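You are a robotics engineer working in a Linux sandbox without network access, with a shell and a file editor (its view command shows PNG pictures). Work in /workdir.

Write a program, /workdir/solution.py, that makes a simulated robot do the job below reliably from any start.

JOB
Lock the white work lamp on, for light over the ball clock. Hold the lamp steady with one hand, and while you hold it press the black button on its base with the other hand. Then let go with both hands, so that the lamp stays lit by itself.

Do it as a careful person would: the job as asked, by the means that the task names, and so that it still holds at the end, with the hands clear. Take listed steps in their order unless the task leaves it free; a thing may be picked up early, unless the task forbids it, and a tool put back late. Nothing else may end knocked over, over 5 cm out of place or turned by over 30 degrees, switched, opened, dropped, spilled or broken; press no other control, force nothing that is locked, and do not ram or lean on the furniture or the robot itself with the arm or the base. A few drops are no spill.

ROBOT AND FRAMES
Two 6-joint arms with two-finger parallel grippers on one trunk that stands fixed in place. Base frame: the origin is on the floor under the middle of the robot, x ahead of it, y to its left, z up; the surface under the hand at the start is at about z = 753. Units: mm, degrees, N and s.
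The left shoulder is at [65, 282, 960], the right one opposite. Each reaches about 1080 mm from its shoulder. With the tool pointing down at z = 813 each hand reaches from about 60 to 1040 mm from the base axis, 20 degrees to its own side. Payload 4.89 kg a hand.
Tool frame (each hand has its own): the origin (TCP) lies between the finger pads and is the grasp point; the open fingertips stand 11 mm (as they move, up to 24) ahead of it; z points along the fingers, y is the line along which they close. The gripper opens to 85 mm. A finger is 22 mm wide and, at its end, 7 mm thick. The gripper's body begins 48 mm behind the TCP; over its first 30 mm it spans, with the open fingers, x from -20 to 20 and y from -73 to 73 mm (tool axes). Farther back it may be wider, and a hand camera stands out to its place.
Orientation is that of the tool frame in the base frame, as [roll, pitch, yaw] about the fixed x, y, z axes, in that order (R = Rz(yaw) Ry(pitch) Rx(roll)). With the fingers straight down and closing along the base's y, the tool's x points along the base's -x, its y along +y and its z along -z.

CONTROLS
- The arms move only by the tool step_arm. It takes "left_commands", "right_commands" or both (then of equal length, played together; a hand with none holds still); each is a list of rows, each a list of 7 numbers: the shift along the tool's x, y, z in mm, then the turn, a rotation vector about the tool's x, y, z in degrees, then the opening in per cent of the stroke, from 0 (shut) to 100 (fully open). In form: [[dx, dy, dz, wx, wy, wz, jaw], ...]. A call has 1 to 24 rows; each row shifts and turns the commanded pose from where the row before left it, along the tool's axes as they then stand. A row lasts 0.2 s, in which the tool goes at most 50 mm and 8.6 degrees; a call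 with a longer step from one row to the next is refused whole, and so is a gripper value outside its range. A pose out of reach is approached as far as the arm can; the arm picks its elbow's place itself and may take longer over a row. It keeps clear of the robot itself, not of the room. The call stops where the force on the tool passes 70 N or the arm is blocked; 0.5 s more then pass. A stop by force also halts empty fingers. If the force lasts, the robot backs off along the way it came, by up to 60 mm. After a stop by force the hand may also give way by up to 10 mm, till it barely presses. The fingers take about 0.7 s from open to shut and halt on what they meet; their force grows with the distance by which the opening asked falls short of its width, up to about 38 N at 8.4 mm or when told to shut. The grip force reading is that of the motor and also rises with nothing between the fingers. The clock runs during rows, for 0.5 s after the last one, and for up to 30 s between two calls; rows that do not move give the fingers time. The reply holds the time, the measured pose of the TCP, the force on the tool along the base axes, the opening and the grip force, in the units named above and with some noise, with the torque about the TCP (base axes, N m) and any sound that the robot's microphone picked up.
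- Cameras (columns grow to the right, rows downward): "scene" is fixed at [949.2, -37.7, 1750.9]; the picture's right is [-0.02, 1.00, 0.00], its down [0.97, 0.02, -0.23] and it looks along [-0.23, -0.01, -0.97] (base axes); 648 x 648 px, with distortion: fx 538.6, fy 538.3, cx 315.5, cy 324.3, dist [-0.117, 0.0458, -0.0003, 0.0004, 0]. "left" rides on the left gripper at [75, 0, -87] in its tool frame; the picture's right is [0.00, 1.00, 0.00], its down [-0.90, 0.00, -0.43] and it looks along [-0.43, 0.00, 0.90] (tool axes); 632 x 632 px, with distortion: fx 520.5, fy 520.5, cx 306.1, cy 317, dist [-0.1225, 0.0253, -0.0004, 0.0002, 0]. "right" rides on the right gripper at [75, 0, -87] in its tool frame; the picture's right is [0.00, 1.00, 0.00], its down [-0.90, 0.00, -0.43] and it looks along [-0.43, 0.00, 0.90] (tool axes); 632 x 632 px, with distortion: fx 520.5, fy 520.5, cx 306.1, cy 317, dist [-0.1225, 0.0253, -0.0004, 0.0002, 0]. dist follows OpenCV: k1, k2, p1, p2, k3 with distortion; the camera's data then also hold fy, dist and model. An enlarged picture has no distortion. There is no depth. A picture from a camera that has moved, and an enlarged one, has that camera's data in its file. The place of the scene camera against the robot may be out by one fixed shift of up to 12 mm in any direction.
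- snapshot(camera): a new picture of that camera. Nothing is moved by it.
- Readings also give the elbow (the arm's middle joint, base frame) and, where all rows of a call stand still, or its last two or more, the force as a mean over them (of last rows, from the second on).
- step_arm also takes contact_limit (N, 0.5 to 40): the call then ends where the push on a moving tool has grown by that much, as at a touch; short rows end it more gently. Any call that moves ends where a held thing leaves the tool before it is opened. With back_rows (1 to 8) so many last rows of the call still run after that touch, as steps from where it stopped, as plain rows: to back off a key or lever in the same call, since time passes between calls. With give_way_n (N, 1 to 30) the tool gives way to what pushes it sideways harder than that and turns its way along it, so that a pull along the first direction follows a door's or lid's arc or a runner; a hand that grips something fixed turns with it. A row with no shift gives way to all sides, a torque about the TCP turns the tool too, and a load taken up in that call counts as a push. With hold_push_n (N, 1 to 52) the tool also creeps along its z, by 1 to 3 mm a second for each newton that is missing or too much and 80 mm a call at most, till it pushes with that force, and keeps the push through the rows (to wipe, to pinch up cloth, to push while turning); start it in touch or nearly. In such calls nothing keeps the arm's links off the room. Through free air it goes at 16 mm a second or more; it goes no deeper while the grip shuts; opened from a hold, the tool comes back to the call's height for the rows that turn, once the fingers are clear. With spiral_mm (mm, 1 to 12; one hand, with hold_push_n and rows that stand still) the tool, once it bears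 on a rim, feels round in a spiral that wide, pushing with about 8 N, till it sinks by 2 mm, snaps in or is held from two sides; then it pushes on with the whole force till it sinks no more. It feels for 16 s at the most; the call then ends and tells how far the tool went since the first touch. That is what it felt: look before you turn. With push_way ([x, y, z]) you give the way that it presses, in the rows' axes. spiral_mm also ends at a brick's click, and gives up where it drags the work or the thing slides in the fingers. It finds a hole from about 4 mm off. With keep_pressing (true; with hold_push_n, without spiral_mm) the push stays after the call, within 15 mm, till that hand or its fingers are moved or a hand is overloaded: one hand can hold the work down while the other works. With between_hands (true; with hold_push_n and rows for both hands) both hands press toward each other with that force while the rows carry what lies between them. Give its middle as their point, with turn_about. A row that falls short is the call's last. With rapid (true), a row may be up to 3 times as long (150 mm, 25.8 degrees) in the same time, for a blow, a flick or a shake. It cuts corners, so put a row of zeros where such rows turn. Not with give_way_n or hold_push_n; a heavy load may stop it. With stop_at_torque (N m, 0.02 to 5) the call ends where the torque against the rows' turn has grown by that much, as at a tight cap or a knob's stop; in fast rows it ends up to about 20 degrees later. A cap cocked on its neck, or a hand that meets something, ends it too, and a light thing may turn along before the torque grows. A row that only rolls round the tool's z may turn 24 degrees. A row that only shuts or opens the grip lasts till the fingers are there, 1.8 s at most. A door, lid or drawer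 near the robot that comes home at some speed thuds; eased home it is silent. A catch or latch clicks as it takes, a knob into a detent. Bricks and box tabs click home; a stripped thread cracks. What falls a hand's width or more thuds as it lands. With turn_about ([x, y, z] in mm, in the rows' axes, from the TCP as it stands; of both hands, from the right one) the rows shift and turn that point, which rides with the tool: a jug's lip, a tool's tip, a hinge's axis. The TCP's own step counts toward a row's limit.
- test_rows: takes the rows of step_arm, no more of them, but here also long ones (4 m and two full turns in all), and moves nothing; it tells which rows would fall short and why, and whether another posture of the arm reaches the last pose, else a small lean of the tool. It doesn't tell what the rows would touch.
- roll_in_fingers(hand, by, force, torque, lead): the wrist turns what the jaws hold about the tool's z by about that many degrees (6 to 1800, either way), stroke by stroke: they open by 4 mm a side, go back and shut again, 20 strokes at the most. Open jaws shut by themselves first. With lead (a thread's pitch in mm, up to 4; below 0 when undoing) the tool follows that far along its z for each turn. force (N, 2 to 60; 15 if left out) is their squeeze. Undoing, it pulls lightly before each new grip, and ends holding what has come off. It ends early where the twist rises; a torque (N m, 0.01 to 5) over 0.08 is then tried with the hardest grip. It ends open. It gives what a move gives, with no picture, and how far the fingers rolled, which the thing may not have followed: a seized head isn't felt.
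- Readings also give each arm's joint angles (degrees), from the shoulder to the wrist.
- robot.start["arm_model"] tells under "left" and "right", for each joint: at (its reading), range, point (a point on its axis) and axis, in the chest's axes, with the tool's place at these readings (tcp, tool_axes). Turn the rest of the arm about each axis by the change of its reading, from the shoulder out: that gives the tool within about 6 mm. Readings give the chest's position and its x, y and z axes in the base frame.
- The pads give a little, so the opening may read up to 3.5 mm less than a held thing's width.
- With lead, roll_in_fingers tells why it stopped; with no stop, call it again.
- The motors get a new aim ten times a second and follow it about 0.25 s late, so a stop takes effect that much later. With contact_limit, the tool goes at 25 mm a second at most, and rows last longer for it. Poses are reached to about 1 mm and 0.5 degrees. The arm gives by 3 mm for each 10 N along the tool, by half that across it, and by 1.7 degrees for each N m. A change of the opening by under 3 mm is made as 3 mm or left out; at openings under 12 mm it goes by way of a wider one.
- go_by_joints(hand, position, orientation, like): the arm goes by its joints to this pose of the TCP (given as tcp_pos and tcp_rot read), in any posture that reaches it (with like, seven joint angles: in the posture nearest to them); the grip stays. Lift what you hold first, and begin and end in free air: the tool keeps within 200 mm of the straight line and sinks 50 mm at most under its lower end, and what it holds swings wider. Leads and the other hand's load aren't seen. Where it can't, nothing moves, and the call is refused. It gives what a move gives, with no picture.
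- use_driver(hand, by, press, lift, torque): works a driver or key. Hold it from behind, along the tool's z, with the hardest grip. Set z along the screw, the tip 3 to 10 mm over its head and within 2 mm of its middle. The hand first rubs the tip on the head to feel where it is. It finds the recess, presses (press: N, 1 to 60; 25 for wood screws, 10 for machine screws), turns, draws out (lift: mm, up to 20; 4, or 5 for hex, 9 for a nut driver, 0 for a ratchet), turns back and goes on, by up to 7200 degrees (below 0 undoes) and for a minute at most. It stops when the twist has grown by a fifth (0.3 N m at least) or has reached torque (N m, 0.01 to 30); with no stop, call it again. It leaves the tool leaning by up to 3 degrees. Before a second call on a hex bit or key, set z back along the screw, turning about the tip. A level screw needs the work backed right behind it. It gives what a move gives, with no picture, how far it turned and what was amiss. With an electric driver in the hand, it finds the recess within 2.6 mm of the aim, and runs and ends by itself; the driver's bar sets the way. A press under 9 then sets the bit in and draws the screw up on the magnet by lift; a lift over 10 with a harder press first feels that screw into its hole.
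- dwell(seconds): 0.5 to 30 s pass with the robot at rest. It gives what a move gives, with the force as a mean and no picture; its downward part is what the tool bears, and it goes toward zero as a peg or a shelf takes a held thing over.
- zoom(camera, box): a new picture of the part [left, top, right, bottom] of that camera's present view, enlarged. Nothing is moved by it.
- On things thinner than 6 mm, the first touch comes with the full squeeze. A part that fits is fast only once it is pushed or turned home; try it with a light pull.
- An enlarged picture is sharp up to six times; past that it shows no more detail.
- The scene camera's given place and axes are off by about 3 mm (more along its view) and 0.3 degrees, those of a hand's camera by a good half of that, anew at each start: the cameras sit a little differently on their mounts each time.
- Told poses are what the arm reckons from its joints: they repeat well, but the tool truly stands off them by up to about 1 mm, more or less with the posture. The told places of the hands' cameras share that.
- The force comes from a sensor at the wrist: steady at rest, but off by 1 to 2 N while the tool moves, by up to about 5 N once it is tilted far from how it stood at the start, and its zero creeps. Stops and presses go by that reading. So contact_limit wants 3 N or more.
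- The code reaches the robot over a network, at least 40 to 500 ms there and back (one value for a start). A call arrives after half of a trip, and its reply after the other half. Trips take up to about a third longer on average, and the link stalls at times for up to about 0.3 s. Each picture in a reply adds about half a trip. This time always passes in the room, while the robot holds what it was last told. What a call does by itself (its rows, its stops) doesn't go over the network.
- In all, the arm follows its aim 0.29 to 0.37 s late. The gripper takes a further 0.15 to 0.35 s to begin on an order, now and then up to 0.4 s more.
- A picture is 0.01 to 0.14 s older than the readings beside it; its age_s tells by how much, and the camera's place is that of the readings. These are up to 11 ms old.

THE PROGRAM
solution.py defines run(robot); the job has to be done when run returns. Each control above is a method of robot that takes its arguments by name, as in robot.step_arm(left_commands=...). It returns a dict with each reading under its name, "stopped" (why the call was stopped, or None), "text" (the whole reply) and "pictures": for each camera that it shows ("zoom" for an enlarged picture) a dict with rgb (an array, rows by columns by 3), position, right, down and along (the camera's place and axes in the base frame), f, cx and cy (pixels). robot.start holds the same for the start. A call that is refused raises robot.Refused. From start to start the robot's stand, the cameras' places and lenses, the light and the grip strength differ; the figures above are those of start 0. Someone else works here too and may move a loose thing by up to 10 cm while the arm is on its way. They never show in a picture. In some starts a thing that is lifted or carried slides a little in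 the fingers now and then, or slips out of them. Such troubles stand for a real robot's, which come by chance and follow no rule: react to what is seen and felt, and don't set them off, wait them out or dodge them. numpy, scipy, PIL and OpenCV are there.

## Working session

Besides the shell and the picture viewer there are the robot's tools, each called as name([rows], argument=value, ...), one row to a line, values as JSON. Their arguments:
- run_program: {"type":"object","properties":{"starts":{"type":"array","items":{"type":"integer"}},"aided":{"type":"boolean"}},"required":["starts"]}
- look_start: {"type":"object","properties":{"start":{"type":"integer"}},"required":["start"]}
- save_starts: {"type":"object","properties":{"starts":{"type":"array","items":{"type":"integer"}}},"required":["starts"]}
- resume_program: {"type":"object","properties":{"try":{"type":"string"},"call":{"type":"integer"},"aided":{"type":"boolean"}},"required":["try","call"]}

Start 0 reads:
clock: 0.0
left_tcp_pos: [631.3, 305.2, 1004.8]
left_tcp_rot: [-180.0, 0.0, -180.0]
left_force: [0.0, 0.0, 0.0]
left_moment: [0.0, 0.0, 0.0]
left_gripper_width: 85.1
left_grasp_force: 0.0
left_joint angles: [-1.9, 13.1, 0.0, 95.9, 109.0, 90.0, -2.0]
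left_elbow: [156.0, 416.1, 1374.1]
right_tcp_pos: [581.4, -288.9, 1046.8]
right_tcp_rot: [-180.0, 0.0, -180.0]
right_force: [0.0, 0.0, 0.0]
right_moment: [0.0, 0.0, 0.0]
right_gripper_width: 85.1
right_grasp_force: 0.0
right_joint angles: [-0.3, 5.4, 0.0, 98.5, 104.0, 90.0, -0.3]
right_elbow: [99.9, -413.0, 1382.8]
chest position: [-0.1, 0.1, 960.2]
chest axes: [[1.0, -0.0002, 0.0], [0.0002, 1.0, 0.0], [0.0, 0.0, 1.0]]
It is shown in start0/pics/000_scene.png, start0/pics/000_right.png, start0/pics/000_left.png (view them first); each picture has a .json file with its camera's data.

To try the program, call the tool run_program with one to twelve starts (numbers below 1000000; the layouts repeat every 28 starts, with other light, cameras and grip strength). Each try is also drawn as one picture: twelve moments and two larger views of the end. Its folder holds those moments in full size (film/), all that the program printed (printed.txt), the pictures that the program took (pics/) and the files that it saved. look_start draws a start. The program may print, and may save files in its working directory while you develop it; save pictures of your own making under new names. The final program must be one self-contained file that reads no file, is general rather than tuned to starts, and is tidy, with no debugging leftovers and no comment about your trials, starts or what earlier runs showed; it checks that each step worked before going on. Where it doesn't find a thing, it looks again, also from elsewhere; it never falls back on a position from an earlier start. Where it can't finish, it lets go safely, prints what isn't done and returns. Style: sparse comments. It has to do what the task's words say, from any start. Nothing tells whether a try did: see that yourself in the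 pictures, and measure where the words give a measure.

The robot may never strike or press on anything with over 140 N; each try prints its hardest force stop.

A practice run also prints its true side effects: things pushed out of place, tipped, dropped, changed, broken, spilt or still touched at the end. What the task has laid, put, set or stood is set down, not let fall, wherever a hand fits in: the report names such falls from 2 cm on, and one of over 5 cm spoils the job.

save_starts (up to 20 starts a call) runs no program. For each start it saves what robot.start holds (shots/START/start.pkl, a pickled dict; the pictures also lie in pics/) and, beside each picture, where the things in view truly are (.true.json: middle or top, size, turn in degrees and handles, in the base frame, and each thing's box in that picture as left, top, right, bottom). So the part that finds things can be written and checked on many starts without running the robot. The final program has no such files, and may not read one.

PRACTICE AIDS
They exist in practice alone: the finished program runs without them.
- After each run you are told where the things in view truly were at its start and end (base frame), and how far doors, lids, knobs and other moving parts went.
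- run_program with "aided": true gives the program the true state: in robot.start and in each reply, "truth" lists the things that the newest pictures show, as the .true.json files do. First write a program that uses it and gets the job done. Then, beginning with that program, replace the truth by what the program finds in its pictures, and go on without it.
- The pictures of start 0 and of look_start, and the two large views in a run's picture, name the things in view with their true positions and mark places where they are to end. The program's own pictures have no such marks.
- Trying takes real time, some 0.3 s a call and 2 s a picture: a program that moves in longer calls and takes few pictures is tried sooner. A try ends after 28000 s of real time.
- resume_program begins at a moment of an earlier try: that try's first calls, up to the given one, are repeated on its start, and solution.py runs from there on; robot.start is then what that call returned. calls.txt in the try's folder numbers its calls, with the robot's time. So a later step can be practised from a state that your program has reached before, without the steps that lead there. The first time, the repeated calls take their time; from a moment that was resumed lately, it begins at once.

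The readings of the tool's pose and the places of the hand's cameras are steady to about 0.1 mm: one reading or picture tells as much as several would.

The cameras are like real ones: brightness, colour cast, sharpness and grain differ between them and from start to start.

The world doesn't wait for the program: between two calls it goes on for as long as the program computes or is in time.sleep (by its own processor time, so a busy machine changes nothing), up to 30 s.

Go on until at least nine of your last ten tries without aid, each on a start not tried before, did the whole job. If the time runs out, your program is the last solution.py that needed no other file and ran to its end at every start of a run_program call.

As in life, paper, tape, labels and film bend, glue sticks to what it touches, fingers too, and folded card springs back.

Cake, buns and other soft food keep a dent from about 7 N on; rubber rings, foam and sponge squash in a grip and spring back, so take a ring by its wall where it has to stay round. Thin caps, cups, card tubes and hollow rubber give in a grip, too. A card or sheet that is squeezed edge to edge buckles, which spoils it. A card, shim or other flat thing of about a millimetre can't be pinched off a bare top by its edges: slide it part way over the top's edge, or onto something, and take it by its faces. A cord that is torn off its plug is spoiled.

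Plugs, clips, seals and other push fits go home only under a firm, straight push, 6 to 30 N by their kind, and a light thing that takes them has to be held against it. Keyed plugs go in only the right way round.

```bash
cd /workdir; ls -laR . | head -50; cat start0/pics/*.json
```

```text
.:
total 16
drwxr-xr-x  4 agent agent 4096 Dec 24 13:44 .
drwxr-xr-x 22 root  root  4096 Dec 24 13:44 ..
drwxr-xr-x  2 agent agent 4096 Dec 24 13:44 pics
drwxr-xr-x  3 agent agent 4096 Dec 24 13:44 start0

./pics:
total 8
drwxr-xr-x 2 agent agent 4096 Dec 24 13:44 .
drwxr-xr-x 4 agent agent 4096 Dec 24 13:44 ..

./start0:
total 12
drwxr-xr-x 3 agent agent 4096 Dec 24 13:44 .
drwxr-xr-x 4 agent agent 4096 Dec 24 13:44 ..
drwxr-xr-x 2 agent agent 4096 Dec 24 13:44 pics

./start0/pics:
total 1664
drwxr-xr-x 2 agent agent   4096 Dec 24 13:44 .
drwxr-xr-x 3 agent agent   4096 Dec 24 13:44 ..
-rw-r--r-- 1 agent agent    273 Jan  1  1970 000_left.json
-rw-r--r-- 1 agent agent 553427 Jan  1  1970 000_left.png
-rw-r--r-- 1 agent agent    273 Jan  1  1970 000_right.json
-rw-r--r-- 1 agent agent 569169 Jan  1  1970 000_right.png
-rw-r--r-- 1 agent agent    271 Jan  1  1970 000_scene.json
-rw-r--r-- 1 agent agent 553587 Jan  1  1970 000_scene.png
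{"position": [556.5, 305.9, 1091.8], "right": [0.0012, 1.0, -0.0006], "down": [0.9022, -0.0008, 0.4314], "along": [0.4314, -0.0011, -0.9022], "f": 520.5, "cx": 306.1, "cy": 317.0, "fy": 520.5, "dist": [-0.1225, 0.0253, -0.0004, 0.0002, 0], "model": "radial", "age_s": 0.11}{"position": [506.4, -289.6, 1133.6], "right": [0.0005, 1.0, -0.0005], "down": [0.9024, -0.0002, 0.431], "along": [0.431, -0.0007, -0.9024], "f": 520.5, "cx": 306.1, "cy": 317.0, "fy": 520.5, "dist": [-0.1225, 0.0253, -0.0004, 0.0002, 0], "model": "radial", "age_s": 0.114}{"position": [949.2, -37.7, 1750.9], "right": [-0.0247, 0.9997, 0.0], "down": [0.9719, 0.024, -0.234], "along": [-0.234, -0.0058, -0.9722], "f": 538.6, "cx": 315.5, "cy": 324.3, "fy": 538.3, "dist": [-0.117, 0.0458, -0.0003, 0.0004, 0], "model": "radial", "age_s": 0.108}
```

View /workdir/start0/pics/000_scene.png

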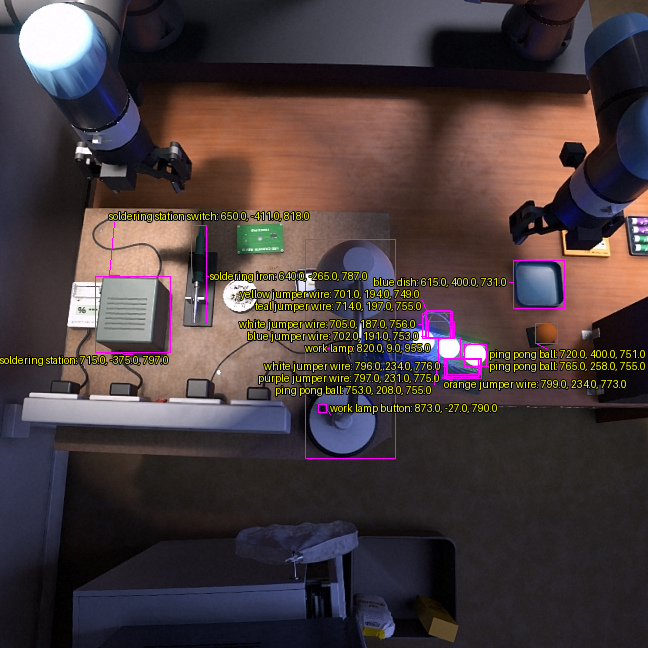

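View /workdir/start0/pics/000_right.png

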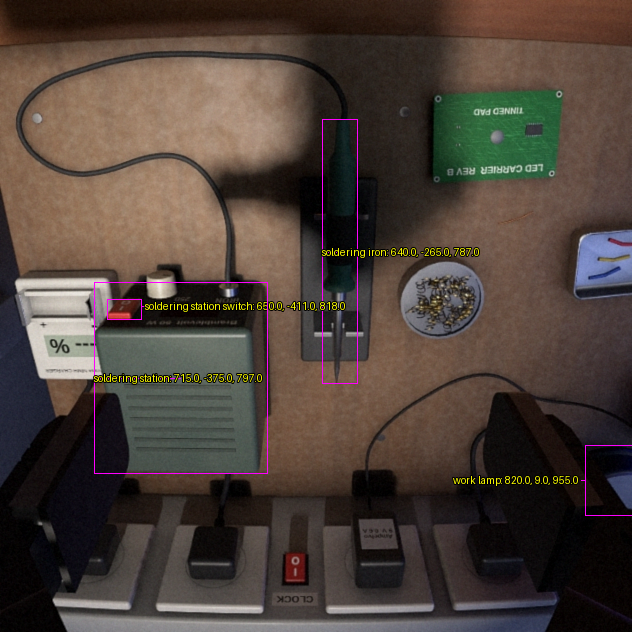

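View /workdir/start0/pics/000_left.png

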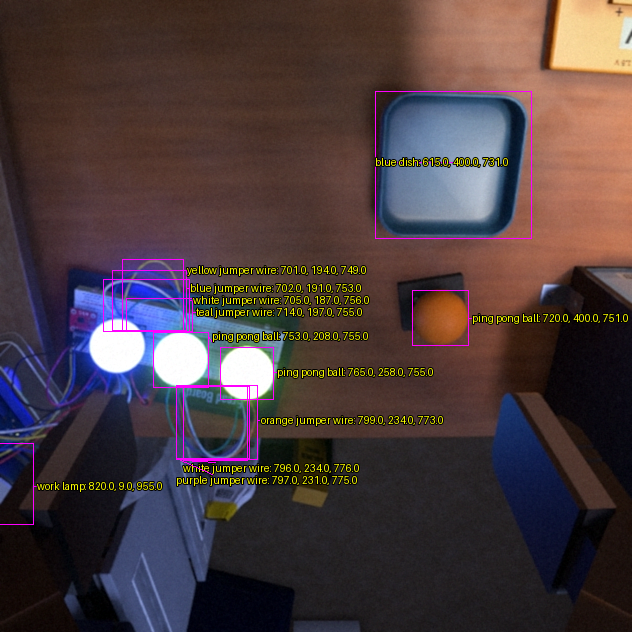

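save_starts(starts=[0,1,2,3,4,5,6,7,8,9,10,11,12,13,14,15,16,17,18,19])

```text
shots/0: start.pkl, pics/000_scene.true.json, pics/000_right.true.json, pics/000_left.true.json
shots/1: start.pkl, pics/000_scene.true.json, pics/000_right.true.json, pics/000_left.true.json
shots/2: start.pkl, pics/000_scene.true.json, pics/000_right.true.json, pics/000_left.true.json
shots/3: start.pkl, pics/000_scene.true.json, pics/000_right.true.json, pics/000_left.true.json
shots/4: start.pkl, pics/000_scene.true.json, pics/000_right.true.json, pics/000_left.true.json
shots/5: start.pkl, pics/000_scene.true.json, pics/000_right.true.json, pics/000_left.true.json
shots/6: start.pkl, pics/000_scene.true.json, pics/000_right.true.json, pics/000_left.true.json
shots/7: start.pkl, pics/000_scene.true.json, pics/000_right.true.json, pics/000_left.true.json
shots/8: start.pkl, pics/000_scene.true.json, pics/000_right.true.json, pics/000_left.true.json
shots/9: start.pkl, pics/000_scene.true.json, pics/000_right.true.json, pics/000_left.true.json
shots/10: start.pkl, pics/000_scene.true.json, pics/000_right.true.json, pics/000_left.true.json
shots/11: start.pkl, pics/000_scene.true.json, pics/000_right.true.json, pics/000_left.true.json
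shots/12: start.pkl, pics/000_scene.true.json, pics/000_right.true.json, pics/000_left.true.json
shots/13: start.pkl, pics/000_scene.true.json, pics/000_right.true.json, pics/000_left.true.json
shots/14: start.pkl, pics/000_scene.true.json, pics/000_right.true.json, pics/000_left.true.json
shots/15: start.pkl, pics/000_scene.true.json, pics/000_right.true.json, pics/000_left.true.json
shots/16: start.pkl, pics/000_scene.true.json, pics/000_right.true.json, pics/000_left.true.json
shots/17: start.pkl, pics/000_scene.true.json, pics/000_right.true.json, pics/000_left.true.json
shots/18: start.pkl, pics/000_scene.true.json, pics/000_right.true.json, pics/000_left.true.json
shots/19: start.pkl, pics/000_scene.true.json, pics/000_right.true.json, pics/000_left.true.json
```

```bash
cd /workdir; ls -R shots | head -40; cat shots/0/pics/*scene*.true.json; nproc; free -g; python -V; pip list 2>/dev/null
```

```text
shots:
0
1
10
11
12
13
14
15
16
17
18
19
2
3
4
5
6
7
8
9

shots/0:
pics
start.pkl

shots/0/pics:
000_left.json
000_left.png
000_left.true.json
000_right.json
000_right.png
000_right.true.json
000_scene.json
000_scene.png
000_scene.true.json

shots/1:
pics
start.pkl
{"time_s": 0.0, "things": [{"name": "work lamp", "centre": [820.0, 9.0, 955.0], "size": [132.0, 278.0, 403.0], "yaw": -90.0, "tilt": 0, "foot_top_z": [753.0, 1156.0], "box": [305, 239, 395, 458]}, {"name": "work lamp button", "centre": [873.0, -27.0, 790.0], "handles": [[873.0, -27.0, 793.0]], "moves": "slides", "axis": [0.0, 0.0, -1.0], "now": -0.0, "shut_open": [0.0, 2.0], "box": [318, 404, 326, 412]}, {"name": "soldering iron", "centre": [640.0, -265.0, 787.0], "size": [175.0, 23.0, 23.0], "yaw": 0.0, "tilt": 1, "foot_top_z": [776.0, 799.0], "box": [191, 225, 206, 323]}, {"name": "soldering station switch",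 "centre": [650.0, -411.0, 818.0], "handles": [[647.0, -411.0, 826.0], [647.0, -411.0, 810.0]], "moves": "turns", "axis": [0.0, 1.0, 0.0], "pivot": [654.0, -411.0, 818.0], "now": -9.0, "shut_open": [-9.0, 9.0], "box": [109, 275, 119, 277]}, {"name": "teal jumper wire", "centre": [714.0, 197.0, 755.0], "corners": [[733.0, 217.0, 747.0], [713.0, 215.0, 757.0], [706.0, 183.0, 756.0], [722.0, 170.0, 747.0]], "top_z": 757.0, "box": [428, 321, 454, 338]}, {"name": "white jumper wire", "centre": [705.0, 187.0, 756.0], "corners": [[732.0, 215.0, 747.0], [705.0, 210.0, 756.0], [691.0, 165.0, 760.0], [720.0, 163.0, 747.0]], "top_z": 760.0, "box": [422, 313, 452, 338]}, {"name": "ping pong ball", "centre": [720.0, 400.0, 751.0], "size": [40.0, 40.0, 40.0], "yaw": -80.0, "tilt": 0, "foot_top_z": [732.0, 771.0], "box": [535, 323, 557, 343]}, {"name": "blue jumper wire", "centre": [702.0, 191.0, 753.0], "corners": [[732.0, 212.0, 747.0], [695.0, 210.0, 752.0], [687.0, 175.0, 754.0], [720.0, 165.0, 747.0]], "top_z": 755.0, "box": [425, 311, 452, 338]}, {"name": "yellow jumper wire", "centre": [701.0, 194.0, 749.0], "corners": [[731.0, 210.0, 747.0], [686.0, 207.0, 747.0], [681.0, 187.0, 747.0], [721.0, 168.0, 747.0]], "top_z": 752.0, "box": [426, 310, 450, 337]}, {"name": "ping pong ball", "centre": [765.0, 258.0, 755.0], "size": [40.0, 40.0, 40.0], "yaw": -104.0, "tilt": 0, "foot_top_z": [735.0, 775.0], "box": [464, 344, 486, 366]}, {"name": "white jumper wire", "centre": [796.0, 234.0, 776.0], "corners": [[807.0, 254.0, 789.0], [786.0, 251.0, 747.0], [775.0, 207.0, 747.0], [787.0, 211.0, 767.0]], "top_z": 801.0, "box": [447, 359, 480, 374]}, {"name": "purple jumper wire", "centre": [797.0, 231.0, 775.0], "corners": [[808.0, 252.0, 784.0], [786.0, 254.0, 747.0], [774.0, 204.0, 747.0],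 [796.0, 208.0, 781.0]], "top_z": 798.0, "box": [446, 359, 478, 376]}, {"name": "soldering station", "centre": [715.0, -375.0, 797.0], "size": [104.0, 120.0, 88.0], "yaw": -90.0, "tilt": 0, "foot_top_z": [753.0, 841.0], "box": [95, 276, 170, 352]}, {"name": "orange jumper wire", "centre": [799.0, 234.0, 773.0], "corners": [[811.0, 254.0, 787.0], [795.0, 263.0, 763.0], [774.0, 202.0, 747.0], [797.0, 210.0, 772.0]], "top_z": 794.0, "box": [444, 358, 481, 378]}, {"name": "ping pong ball", "centre": [753.0, 208.0, 755.0], "size": [40.0, 40.0, 40.0], "yaw": -104.0, "tilt": 0, "foot_top_z": [735.0, 775.0], "box": [438, 337, 460, 359]}, {"name": "blue dish", "centre": [615.0, 400.0, 731.0], "size": [95.0, 95.0, 22.0], "yaw": -90.0, "tilt": 0, "foot_top_z": [720.0, 742.0], "box": [513, 260, 564, 308]}]}2
               total        used        free      shared  buff/cache   available
Mem:               3           0           3           0           0           3
Swap:              0           0           0
Python 3.13.15
```

save_starts(starts=[20,21,22,23,24,25,26,27,28,29,30,31,32,33,34,35,36,37,38,39])

```text
shots/20: start.pkl, pics/000_scene.true.json, pics/000_right.true.json, pics/000_left.true.json
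shots/21: start.pkl, pics/000_scene.true.json, pics/000_right.true.json, pics/000_left.true.json
shots/22: start.pkl, pics/000_scene.true.json, pics/000_right.true.json, pics/000_left.true.json
shots/23: start.pkl, pics/000_scene.true.json, pics/000_right.true.json, pics/000_left.true.json
shots/24: start.pkl, pics/000_scene.true.json, pics/000_right.true.json, pics/000_left.true.json
shots/25: start.pkl, pics/000_scene.true.json, pics/000_right.true.json, pics/000_left.true.json
shots/26: start.pkl, pics/000_scene.true.json, pics/000_right.true.json, pics/000_left.true.json
shots/27: start.pkl, pics/000_scene.true.json, pics/000_right.true.json, pics/000_left.true.json
shots/28: start.pkl, pics/000_scene.true.json, pics/000_right.true.json, pics/000_left.true.json
shots/29: start.pkl, pics/000_scene.true.json, pics/000_right.true.json, pics/000_left.true.json
shots/30: start.pkl, pics/000_scene.true.json, pics/000_right.true.json, pics/000_left.true.json
shots/31: start.pkl, pics/000_scene.true.json, pics/000_right.true.json, pics/000_left.true.json
shots/32: start.pkl, pics/000_scene.true.json, pics/000_right.true.json, pics/000_left.true.json
shots/33: start.pkl, pics/000_scene.true.json, pics/000_right.true.json, pics/000_left.true.json
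shots/34: start.pkl, pics/000_scene.true.json, pics/000_right.true.json, pics/000_left.true.json
shots/35: start.pkl, pics/000_scene.true.json, pics/000_right.true.json, pics/000_left.true.json
shots/36: start.pkl, pics/000_scene.true.json, pics/000_right.true.json, pics/000_left.true.json
shots/37: start.pkl, pics/000_scene.true.json, pics/000_right.true.json, pics/000_left.true.json
shots/38: start.pkl, pics/000_scene.true.json, pics/000_right.true.json, pics/000_left.true.json
shots/39: start.pkl, pics/000_scene.true.json, pics/000_right.true.json, pics/000_left.true.json
```

```bash
cd /workdir; cat > summ.py <<'E'
import json,pickle,glob,numpy as np
for s in range(40):
    t=json.load(open(f'shots/{s}/pics/000_scene.true.json'))
    st=pickle.load(open(f'shots/{s}/start.pkl','rb'))
    L=[x for x in t['things'] if 'lamp' in x['name']]
    print(s,[(x['name'][5:],x['centre'],x.get('size'),x.get('yaw'),x.get('foot_top_z')) for x in L], st['left_tcp_pos'],st['right_tcp_pos'],np.round(st['pictures']['scene']['position']))
print({k:(v if k!='pictures' else None) for k,v in st.items()})
print({k:v for k,v in st['pictures']['scene'].items() if k!='rgb'})
E
python summ.py; python -c "
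import cv2,scipy,numpy;print(cv2.__version__,scipy.__version__,numpy.__version__)
import matplotlib"
```

```text
0 [('lamp', [820.0, 9.0, 955.0], [132.0, 278.0, 403.0], -90.0, [753.0, 1156.0]), ('lamp button', [873.0, -27.0, 790.0], None, None, None)] [631.3, 305.2, 1004.8] [581.4, -288.9, 1046.8] [ 949.  -38. 1751.]
1 [('lamp', [920.0, 9.0, 955.0], [132.0, 278.0, 403.0], -90.0, [753.0, 1156.0]), ('lamp button', [973.0, -27.0, 790.0], None, None, None)] [571.4, 273.7, 1082.9] [584.7, -224.3, 1023.3] [ 807.  113. 1773.]
2 [('lamp', [870.0, 9.0, 955.0], [132.0, 278.0, 403.0], -90.0, [753.0, 1156.0]), ('lamp button', [923.0, -27.0, 790.0], None, None, None), ('lamp plug', [918.0, -133.0, 841.0], [38.0, 40.0, 43.0], -90.0, [821.0, 861.0])] [528.2, 187.4, 1096.3] [684.0, -273.1, 1019.1] [ 828. -184. 1753.]
3 [('lamp', [820.0, 9.0, 955.0], [132.0, 278.0, 403.0], -90.0, [753.0, 1156.0]), ('lamp button', [873.0, -27.0, 790.0], None, None, None)] [530.2, 182.2, 1083.3] [657.3, -307.0, 1003.3] [ 820.   38. 1746.]
4 [('lamp', [920.0, 9.0, 955.0], [132.0, 278.0, 403.0], -90.0, [753.0, 1156.0]), ('lamp button', [973.0, -27.0, 790.0], None, None, None)] [512.9, 226.2, 1070.3] [617.9, -200.9, 1073.4] [ 821.  -61. 1769.]
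5 [('lamp', [870.0, 9.0, 955.0], [132.0, 278.0, 403.0], -90.0, [753.0, 1156.0]), ('lamp button', [923.0, -27.0, 790.0], None, None, None)] [678.2, 310.9, 1029.3] [607.0, -325.8, 1059.1] [ 654. -240. 1750.]
6 [('lamp', [820.0, 9.0, 955.0], [132.0, 278.0, 403.0], -90.0, [753.0, 1156.0]), ('lamp button', [873.0, -27.0, 790.0], None, None, None)] [536.2, 272.5, 1062.8] [532.9, -174.1, 1050.4] [ 707. -208. 2051.]
7 [('lamp', [920.0, 9.0, 955.0], [132.0, 278.0, 403.0], -90.0, [753.0, 1156.0]), ('lamp button', [973.0, -27.0, 790.0], None, None, None)] [508.3, 236.4, 1109.5] [560.2, -254.7, 1098.9] [ 808.   53. 1803.]
8 [('lamp', [870.0, 9.0, 955.0], [132.0, 278.0, 403.0], -90.0, [753.0, 1156.0]), ('lamp button', [923.0, -27.0, 790.0], None, None, None)] [606.0, 219.0, 1065.0] [584.1, -264.1, 1003.4] [1089.  -77. 1676.]
9 [('lamp', [820.0, 9.0, 955.0], [132.0, 278.0, 403.0], -90.0, [753.0, 1156.0]), ('lamp button', [873.0, -27.0, 790.0], None, None, None)] [635.2, 257.5, 1037.1] [519.1, -211.0, 1079.6] [ 635.  149. 1734.]
10 [('lamp', [920.0, 9.0, 955.0], [132.0, 278.0, 403.0], -90.0, [753.0, 1156.0]), ('lamp button', [973.0, -27.0, 790.0], None, None, None)] [664.6, 340.7, 1071.5] [638.2, -299.9, 1046.9] [1136. -118. 1740.]
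11 [('lamp', [870.0, 9.0, 955.0], [132.0, 278.0, 403.0], -90.0, [753.0, 1156.0]), ('lamp button', [923.0, -27.0, 790.0], None, None, None)] [523.8, 198.5, 1100.4] [510.8, -231.5, 1086.5] [ 867.  128. 1740.]
12 [('lamp', [820.0, 9.0, 955.0], [132.0, 278.0, 403.0], -90.0, [753.0, 1156.0]), ('lamp button', [873.0, -27.0, 790.0], None, None, None), ('lamp plug', [868.0, -133.0, 841.0], [38.0, 40.0, 43.0], -90.0, [821.0, 861.0])] [535.2, 166.9, 1086.4] [659.8, -219.4, 1007.8] [ 759. -134. 1713.]
13 [('lamp', [920.0, 9.0, 955.0], [132.0, 278.0, 403.0], -90.0, [753.0, 1156.0]), ('lamp button', [973.0, -27.0, 790.0], None, None, None)] [508.1, 237.0, 1038.3] [658.2, -214.3, 1023.8] [ 758. -126. 1763.]
14 [('lamp', [870.0, 9.0, 955.0], [132.0, 278.0, 403.0], -90.0, [753.0, 1156.0]), ('lamp button', [923.0, -27.0, 790.0], None, None, None)] [531.3, 179.5, 1061.5] [505.7, -241.8, 1106.8] [ 827.  168. 1738.]
15 [('lamp', [820.0, 9.0, 955.0], [132.0, 278.0, 403.0], -90.0, [753.0, 1156.0]), ('lamp button', [873.0, -27.0, 790.0], None, None, None)] [657.2, 306.6, 1046.8] [659.0, -303.3, 1018.7] [ 768.  -60. 1749.]
16 [('lamp', [920.0, 9.0, 955.0], [132.0, 278.0, 403.0], -90.0, [753.0, 1156.0]), ('lamp button', [973.0, -27.0, 790.0], None, None, None)] [665.0, 351.7, 1083.7] [552.7, -224.3, 1037.9] [ 968.  284. 1756.]
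17 [('lamp', [870.0, 9.0, 955.0], [132.0, 278.0, 403.0], -90.0, [753.0, 1156.0]), ('lamp button', [923.0, -27.0, 790.0], None, None, None)] [536.1, 165.9, 1012.7] [651.4, -299.5, 1033.4] [1014.  -70. 1709.]
18 [('lamp', [920.0, 9.0, 955.0], [132.0, 278.0, 403.0], -90.0, [753.0, 1156.0]), ('lamp button', [973.0, -27.0, 790.0], None, None, None)] [652.1, 304.9, 1024.7] [649.1, -240.0, 1026.9] [ 754.  157. 1742.]
19 [('lamp', [870.0, 9.0, 955.0], [132.0, 278.0, 403.0], -90.0, [753.0, 1156.0]), ('lamp button', [923.0, -27.0, 790.0], None, None, None)] [578.6, 190.7, 1004.7] [679.8, -374.6, 1038.7] [ 714. -176. 1762.]
20 [('lamp', [920.0, 9.0, 955.0], [132.0, 278.0, 403.0], -90.0, [753.0, 1156.0]), ('lamp button', [973.0, -27.0, 790.0], None, None, None)] [555.6, 216.6, 1073.7] [511.0, -229.7, 1031.0] [ 654. -132. 1750.]
21 [('lamp', [870.0, 9.0, 955.0], [132.0, 278.0, 403.0], -90.0, [753.0, 1156.0]), ('lamp button', [923.0, -27.0, 790.0], None, None, None)] [535.9, 163.5, 1016.4] [580.8, -195.5, 1003.6] [ 640. -138. 1692.]
22 [('lamp', [920.0, 9.0, 955.0], [132.0, 278.0, 403.0], -90.0, [753.0, 1156.0]), ('lamp button', [973.0, -27.0, 790.0], None, None, None)] [630.2, 309.5, 1070.3] [533.6, -264.9, 1042.5] [ 808. -106. 1799.]
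23 [('lamp', [870.0, 9.0, 955.0], [132.0, 278.0, 403.0], -90.0, [753.0, 1156.0]), ('lamp button', [923.0, -27.0, 790.0], None, None, None)] [500.7, 253.6, 1092.3] [653.9, -249.1, 1046.3] [ 760.  112. 1782.]
24 [('lamp', [870.0, 9.0, 955.0], [132.0, 278.0, 403.0], -90.0, [753.0, 1156.0]), ('lamp button', [923.0, -27.0, 790.0], None, None, None)] [681.2, 260.5, 1018.7] [634.1, -219.0, 1023.8] [ 737.  125. 1709.]
25 [('lamp', [870.0, 9.0, 955.0], [132.0, 278.0, 403.0], -90.0, [753.0, 1156.0]), ('lamp button', [923.0, -27.0, 790.0], None, None, None)] [631.8, 204.2, 1048.1] [529.1, -184.2, 1007.6] [ 910.  416. 1986.]
26 [('lamp', [870.0, 9.0, 955.0], [132.0, 278.0, 403.0], -90.0, [753.0, 1156.0]), ('lamp button', [923.0, -27.0, 790.0], None, None, None)] [525.4, 196.0, 1090.7] [657.2, -310.9, 1082.8] [ 788. -264. 1755.]
27 [('lamp', [870.0, 9.0, 955.0], [132.0, 278.0, 403.0], -90.0, [753.0, 1156.0]), ('lamp button', [923.0, -27.0, 790.0], None, None, None)] [531.3, 179.5, 1076.6] [532.2, -176.3, 1065.0] [ 771.  191. 1704.]
28 [('lamp', [820.0, 9.0, 955.0], [132.0, 278.0, 403.0], -90.0, [753.0, 1156.0]), ('lamp button', [873.0, -27.0, 790.0], None, None, None)] [644.8, 240.7, 1024.3] [613.4, -207.2, 1007.6] [ 635.  -97. 1672.]
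29 [('lamp', [920.0, 9.0, 955.0], [132.0, 278.0, 403.0], -90.0, [753.0, 1156.0]), ('lamp button', [973.0, -27.0, 790.0], None, None, None)] [514.4, 222.2, 1079.4] [531.8, -177.6, 1107.4] [ 771. -124. 1753.]
30 [('lamp', [870.0, 9.0, 955.0], [132.0, 278.0, 403.0], -90.0, [753.0, 1156.0]), ('lamp button', [923.0, -27.0, 790.0], None, None, None)] [699.9, 326.6, 1017.0] [546.4, -301.3, 1027.5] [ 783. -146. 1792.]
31 [('lamp', [820.0, 9.0, 955.0], [132.0, 278.0, 403.0], -90.0, [753.0, 1156.0]), ('lamp button', [873.0, -27.0, 790.0], None, None, None), ('lamp plug', [868.0, -133.0, 841.0], [38.0, 40.0, 43.0], -90.0, [821.0, 861.0])] [554.7, 286.0, 1066.3] [625.1, -253.4, 1027.4] [ 911.  -78. 1742.]
32 [('lamp', [920.0, 9.0, 955.0], [132.0, 278.0, 403.0], -90.0, [753.0, 1156.0]), ('lamp button', [973.0, -27.0, 790.0], None, None, None)] [551.0, 223.9, 1079.6] [672.0, -262.6, 1074.5] [ 886.  -46. 1776.]
33 [('lamp', [870.0, 9.0, 955.0], [132.0, 278.0, 403.0], -90.0, [753.0, 1156.0]), ('lamp button', [923.0, -27.0, 790.0], None, None, None)] [621.1, 233.9, 1084.3] [506.4, -240.1, 1084.8] [ 869.  -41. 1767.]
34 [('lamp', [820.0, 9.0, 955.0], [132.0, 278.0, 403.0], -90.0, [753.0, 1156.0]), ('lamp button', [873.0, -27.0, 790.0], None, None, None)] [560.6, 277.4, 1027.8] [666.4, -296.4, 1068.5] [ 946.  -42. 1744.]
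35 [('lamp', [920.0, 9.0, 955.0], [132.0, 278.0, 403.0], -90.0, [753.0, 1156.0]), ('lamp button', [973.0, -27.0, 790.0], None, None, None)] [596.3, 228.8, 1069.9] [625.8, -247.5, 1005.5] [ 926.   47. 1751.]
36 [('lamp', [870.0, 9.0, 955.0], [132.0, 278.0, 403.0], -90.0, [753.0, 1156.0]), ('lamp button', [923.0, -27.0, 790.0], None, None, None)] [560.6, 288.2, 1014.5] [532.8, -172.6, 1107.0] [ 881.  467. 2039.]
37 [('lamp', [820.0, 9.0, 955.0], [132.0, 278.0, 403.0], -90.0, [753.0, 1156.0]), ('lamp button', [873.0, -27.0, 790.0], None, None, None)] [537.2, 161.2, 1083.3] [530.5, -180.7, 1060.4] [ 756.  122. 1691.]
38 [('lamp', [920.0, 9.0, 955.0], [132.0, 278.0, 403.0], -90.0, [753.0, 1156.0]), ('lamp button', [973.0, -27.0, 790.0], None, None, None)] [633.8, 250.7, 1086.7] [528.2, -187.8, 1106.2] [1058.  -86. 1728.]
39 [('lamp', [870.0, 9.0, 955.0], [132.0, 278.0, 403.0], -90.0, [753.0, 1156.0]), ('lamp button', [923.0, -27.0, 790.0], None, None, None)] [668.8, 204.5, 1049.2] [706.8, -367.0, 1008.7] [1090. -186. 1700.]
{'stopped': None, 'text': 'clock: 0.0\nleft_tcp_pos: [668.8, 204.5, 1049.2]\nleft_tcp_rot: [180.0, 0.0, -180.0]\nleft_force: [0.0, 0.0, 0.0]\nleft_moment: [0.0, 0.0, 0.0]\nleft_gripper_width: 85.1\nleft_grasp_force: 0.0\nleft_joint angles: [7.5, 20.0, 0.0, 79.9, 100.0, 90.0, 7.5]\nleft_elbow: [204.1, 394.0, 1359.0]\nright_tcp_pos: [706.8, -367.0, 1008.7]\nright_tcp_rot: [-179.9, 0.1, 180.0]\nright_force: [0.0, 0.0, 0.0]\nright_moment: [0.0, 0.0, 0.0]\nright_gripper_width: 85.1\nright_grasp_force: 0.0\nright_joint angles: [-7.2, 21.7, 0.0, 83.8, 105.6, 90.1, -7.2]\nright_elbow: [216.1, -433.1, 1354.9]\nchest position: [0.2, 0.0, 960.1]\nchest axes: [[1.0, -0.0002, 0.0], [0.0002, 1.0, 0.0], [0.0, 0.0, 1.0]]', 'clock': 0.0, 'left_tcp_pos': [668.8, 204.5, 1049.2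], 'left_tcp_rot': [180.0, 0.0, -180.0], 'left_force': [0.0, 0.0, 0.0], 'left_moment': [0.0, 0.0, 0.0], 'left_gripper_width': 85.1, 'left_grasp_force': 0.0, 'left_joint angles': [7.5, 20.0, 0.0, 79.9, 100.0, 90.0, 7.5], 'left_elbow': [204.1, 394.0, 1359.0], 'right_tcp_pos': [706.8, -367.0, 1008.7], 'right_tcp_rot': [-179.9, 0.1, 180.0], 'right_force': [0.0, 0.0, 0.0], 'right_moment': [0.0, 0.0, 0.0], 'right_gripper_width': 85.1, 'right_grasp_force': 0.0, 'right_joint angles': [-7.2, 21.7, 0.0, 83.8, 105.6, 90.1, -7.2], 'right_elbow': [216.1, -433.1, 1354.9], 'chest position': [0.2, 0.0, 960.1], 'chest axes': [[1.0, -0.0002, 0.0], [0.0002, 1.0, 0.0], [0.0, 0.0, 1.0]], 'pictures': None, 'arm_model': {'left': {'at': [7.51, 20.04, 0.0, 79.93, 99.95, 90.01, 7.5], 'range': [[-170.0, 170.0], [-95.0, 112.0], [0.0, 0.0], [2.0, 164.0], [-66.0, 273.0], [-170.0, 170.0], [-175.0, 175.0]], 'point': [[60.0, 420.0, 0.0], [42.0, 283.2, 0.0], [42.0, 283.2, 0.0], [203.5, 394.0, 399.3], [586.2, 343.6, 331.4], [569.7, 217.7, 331.4], [668.8, 204.6, 231.4]], 'axis': [[0.0, 0.0, -1.0], [0.1306, 0.9914, 0.0], [0.0, 0.0, 0.0], [0.1306, 0.9914, 0.0], [-0.1306, -0.9914, 0.0], [0.9914, -0.1306, -0.0003], [0.0003, -0.0002, 1.0]], 'slides': [False, False, False, False, False, False, False], 'tcp': [668.7, 204.7, 89.3], 'tool_axes': [[-1.0, 0.0002, 0.0003], [0.0002, 1.0, 0.0002], [-0.0003, 0.0002, -1.0]]}, 'right': {'at': [-7.2, 21.66, 0.0, 83.8, 105.57, 90.1, -7.25], 'range': [[-170.0, 170.0], [-95.0, 112.0], [0.0, 0.0], [2.0, 164.0], [-66.0, 273.0], [-170.0, 170.0], [-175.0, 175.0]], 'point': [[60.0, -420.0, 0.0], [77.3, -283.1, 0.0], [77.3, -283.1, 0.0], [216.5, -432.7, 395.0], [591.4, -480.0, 290.5], [607.3, -354.0, 290.5], [706.7, -366.7, 190.7]], 'axis': [[0.0, 0.0, 1.0], [0.1252, 0.9921, 0.0], [0.0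, 0.0, 0.0], [0.1252, 0.9921, 0.0], [-0.1252, -0.9921, 0.0], [-0.9921, 0.1252, -0.002], [0.0017, -0.002, -1.0]], 'slides': [False, False, False, False, False, False, False], 'tcp': [706.9, -367.0, 48.7], 'tool_axes': [[-1.0, -0.0009, -0.0017], [-0.0009, 1.0, -0.002], [0.0017, -0.002, -1.0]]}}}
{'position': array([1090.4, -186.5, 1700.1]), 'right': array([0.2354, 0.9719, 0.    ]), 'down': array([ 0.8825, -0.2137, -0.419 ]), 'along': array([-0.4073,  0.0986, -0.908 ]), 'f': 661.8, 'cx': 315.5, 'cy': 324.3, 'fy': 661.5, 'dist': array([-0.117 ,  0.0458, -0.0003,  0.0004,  0.    ]), 'model': 'radial', 'age_s': 0.109}
4.12.0 1.16.1 2.3.5Traceback (most recent call last):
  File "<string>", line 3, in <module>
    import matplotlib
ModuleNotFoundError: No module named 'matplotlib'
```

```bash
cd /workdir; mkdir -p v; cat > sheet.py <<'E'
import json,pickle,glob,numpy as np,cv2
tiles=[]
for s in range(40):
    t=json.load(open(f'shots/{s}/pics/000_scene.true.json'))
    st=pickle.load(open(f'shots/{s}/start.pkl','rb'))
    b=[x for x in t['things'] if x['name']=='work lamp'][0]['box']
    im=st['pictures']['scene']['rgb'][:,:,::-1]
    im=cv2.copyMakeBorder(im,200,200,200,200,0)
    cx,cy=(b[0]+b[2])//2+200,(b[1]+b[3])//2+200
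    c=im[cy-160:cy+160,cx-130:cx+130].copy()
    c=cv2.resize(c,None,fx=1.5,fy=1.5,interpolation=cv2.INTER_CUBIC)
    cv2.putText(c,str(s),(5,25),0,0.8,(0,255,255),2)
    tiles.append(c)
for k in range(4):
    T=tiles[k*10:k*10+10]
    cv2.imwrite(f'v/sheet{k}.png',np.vstack([np.hstack(T[:5]),np.hstack(T[5:])]))
E
python sheet.py
```

```text
(no output)
```

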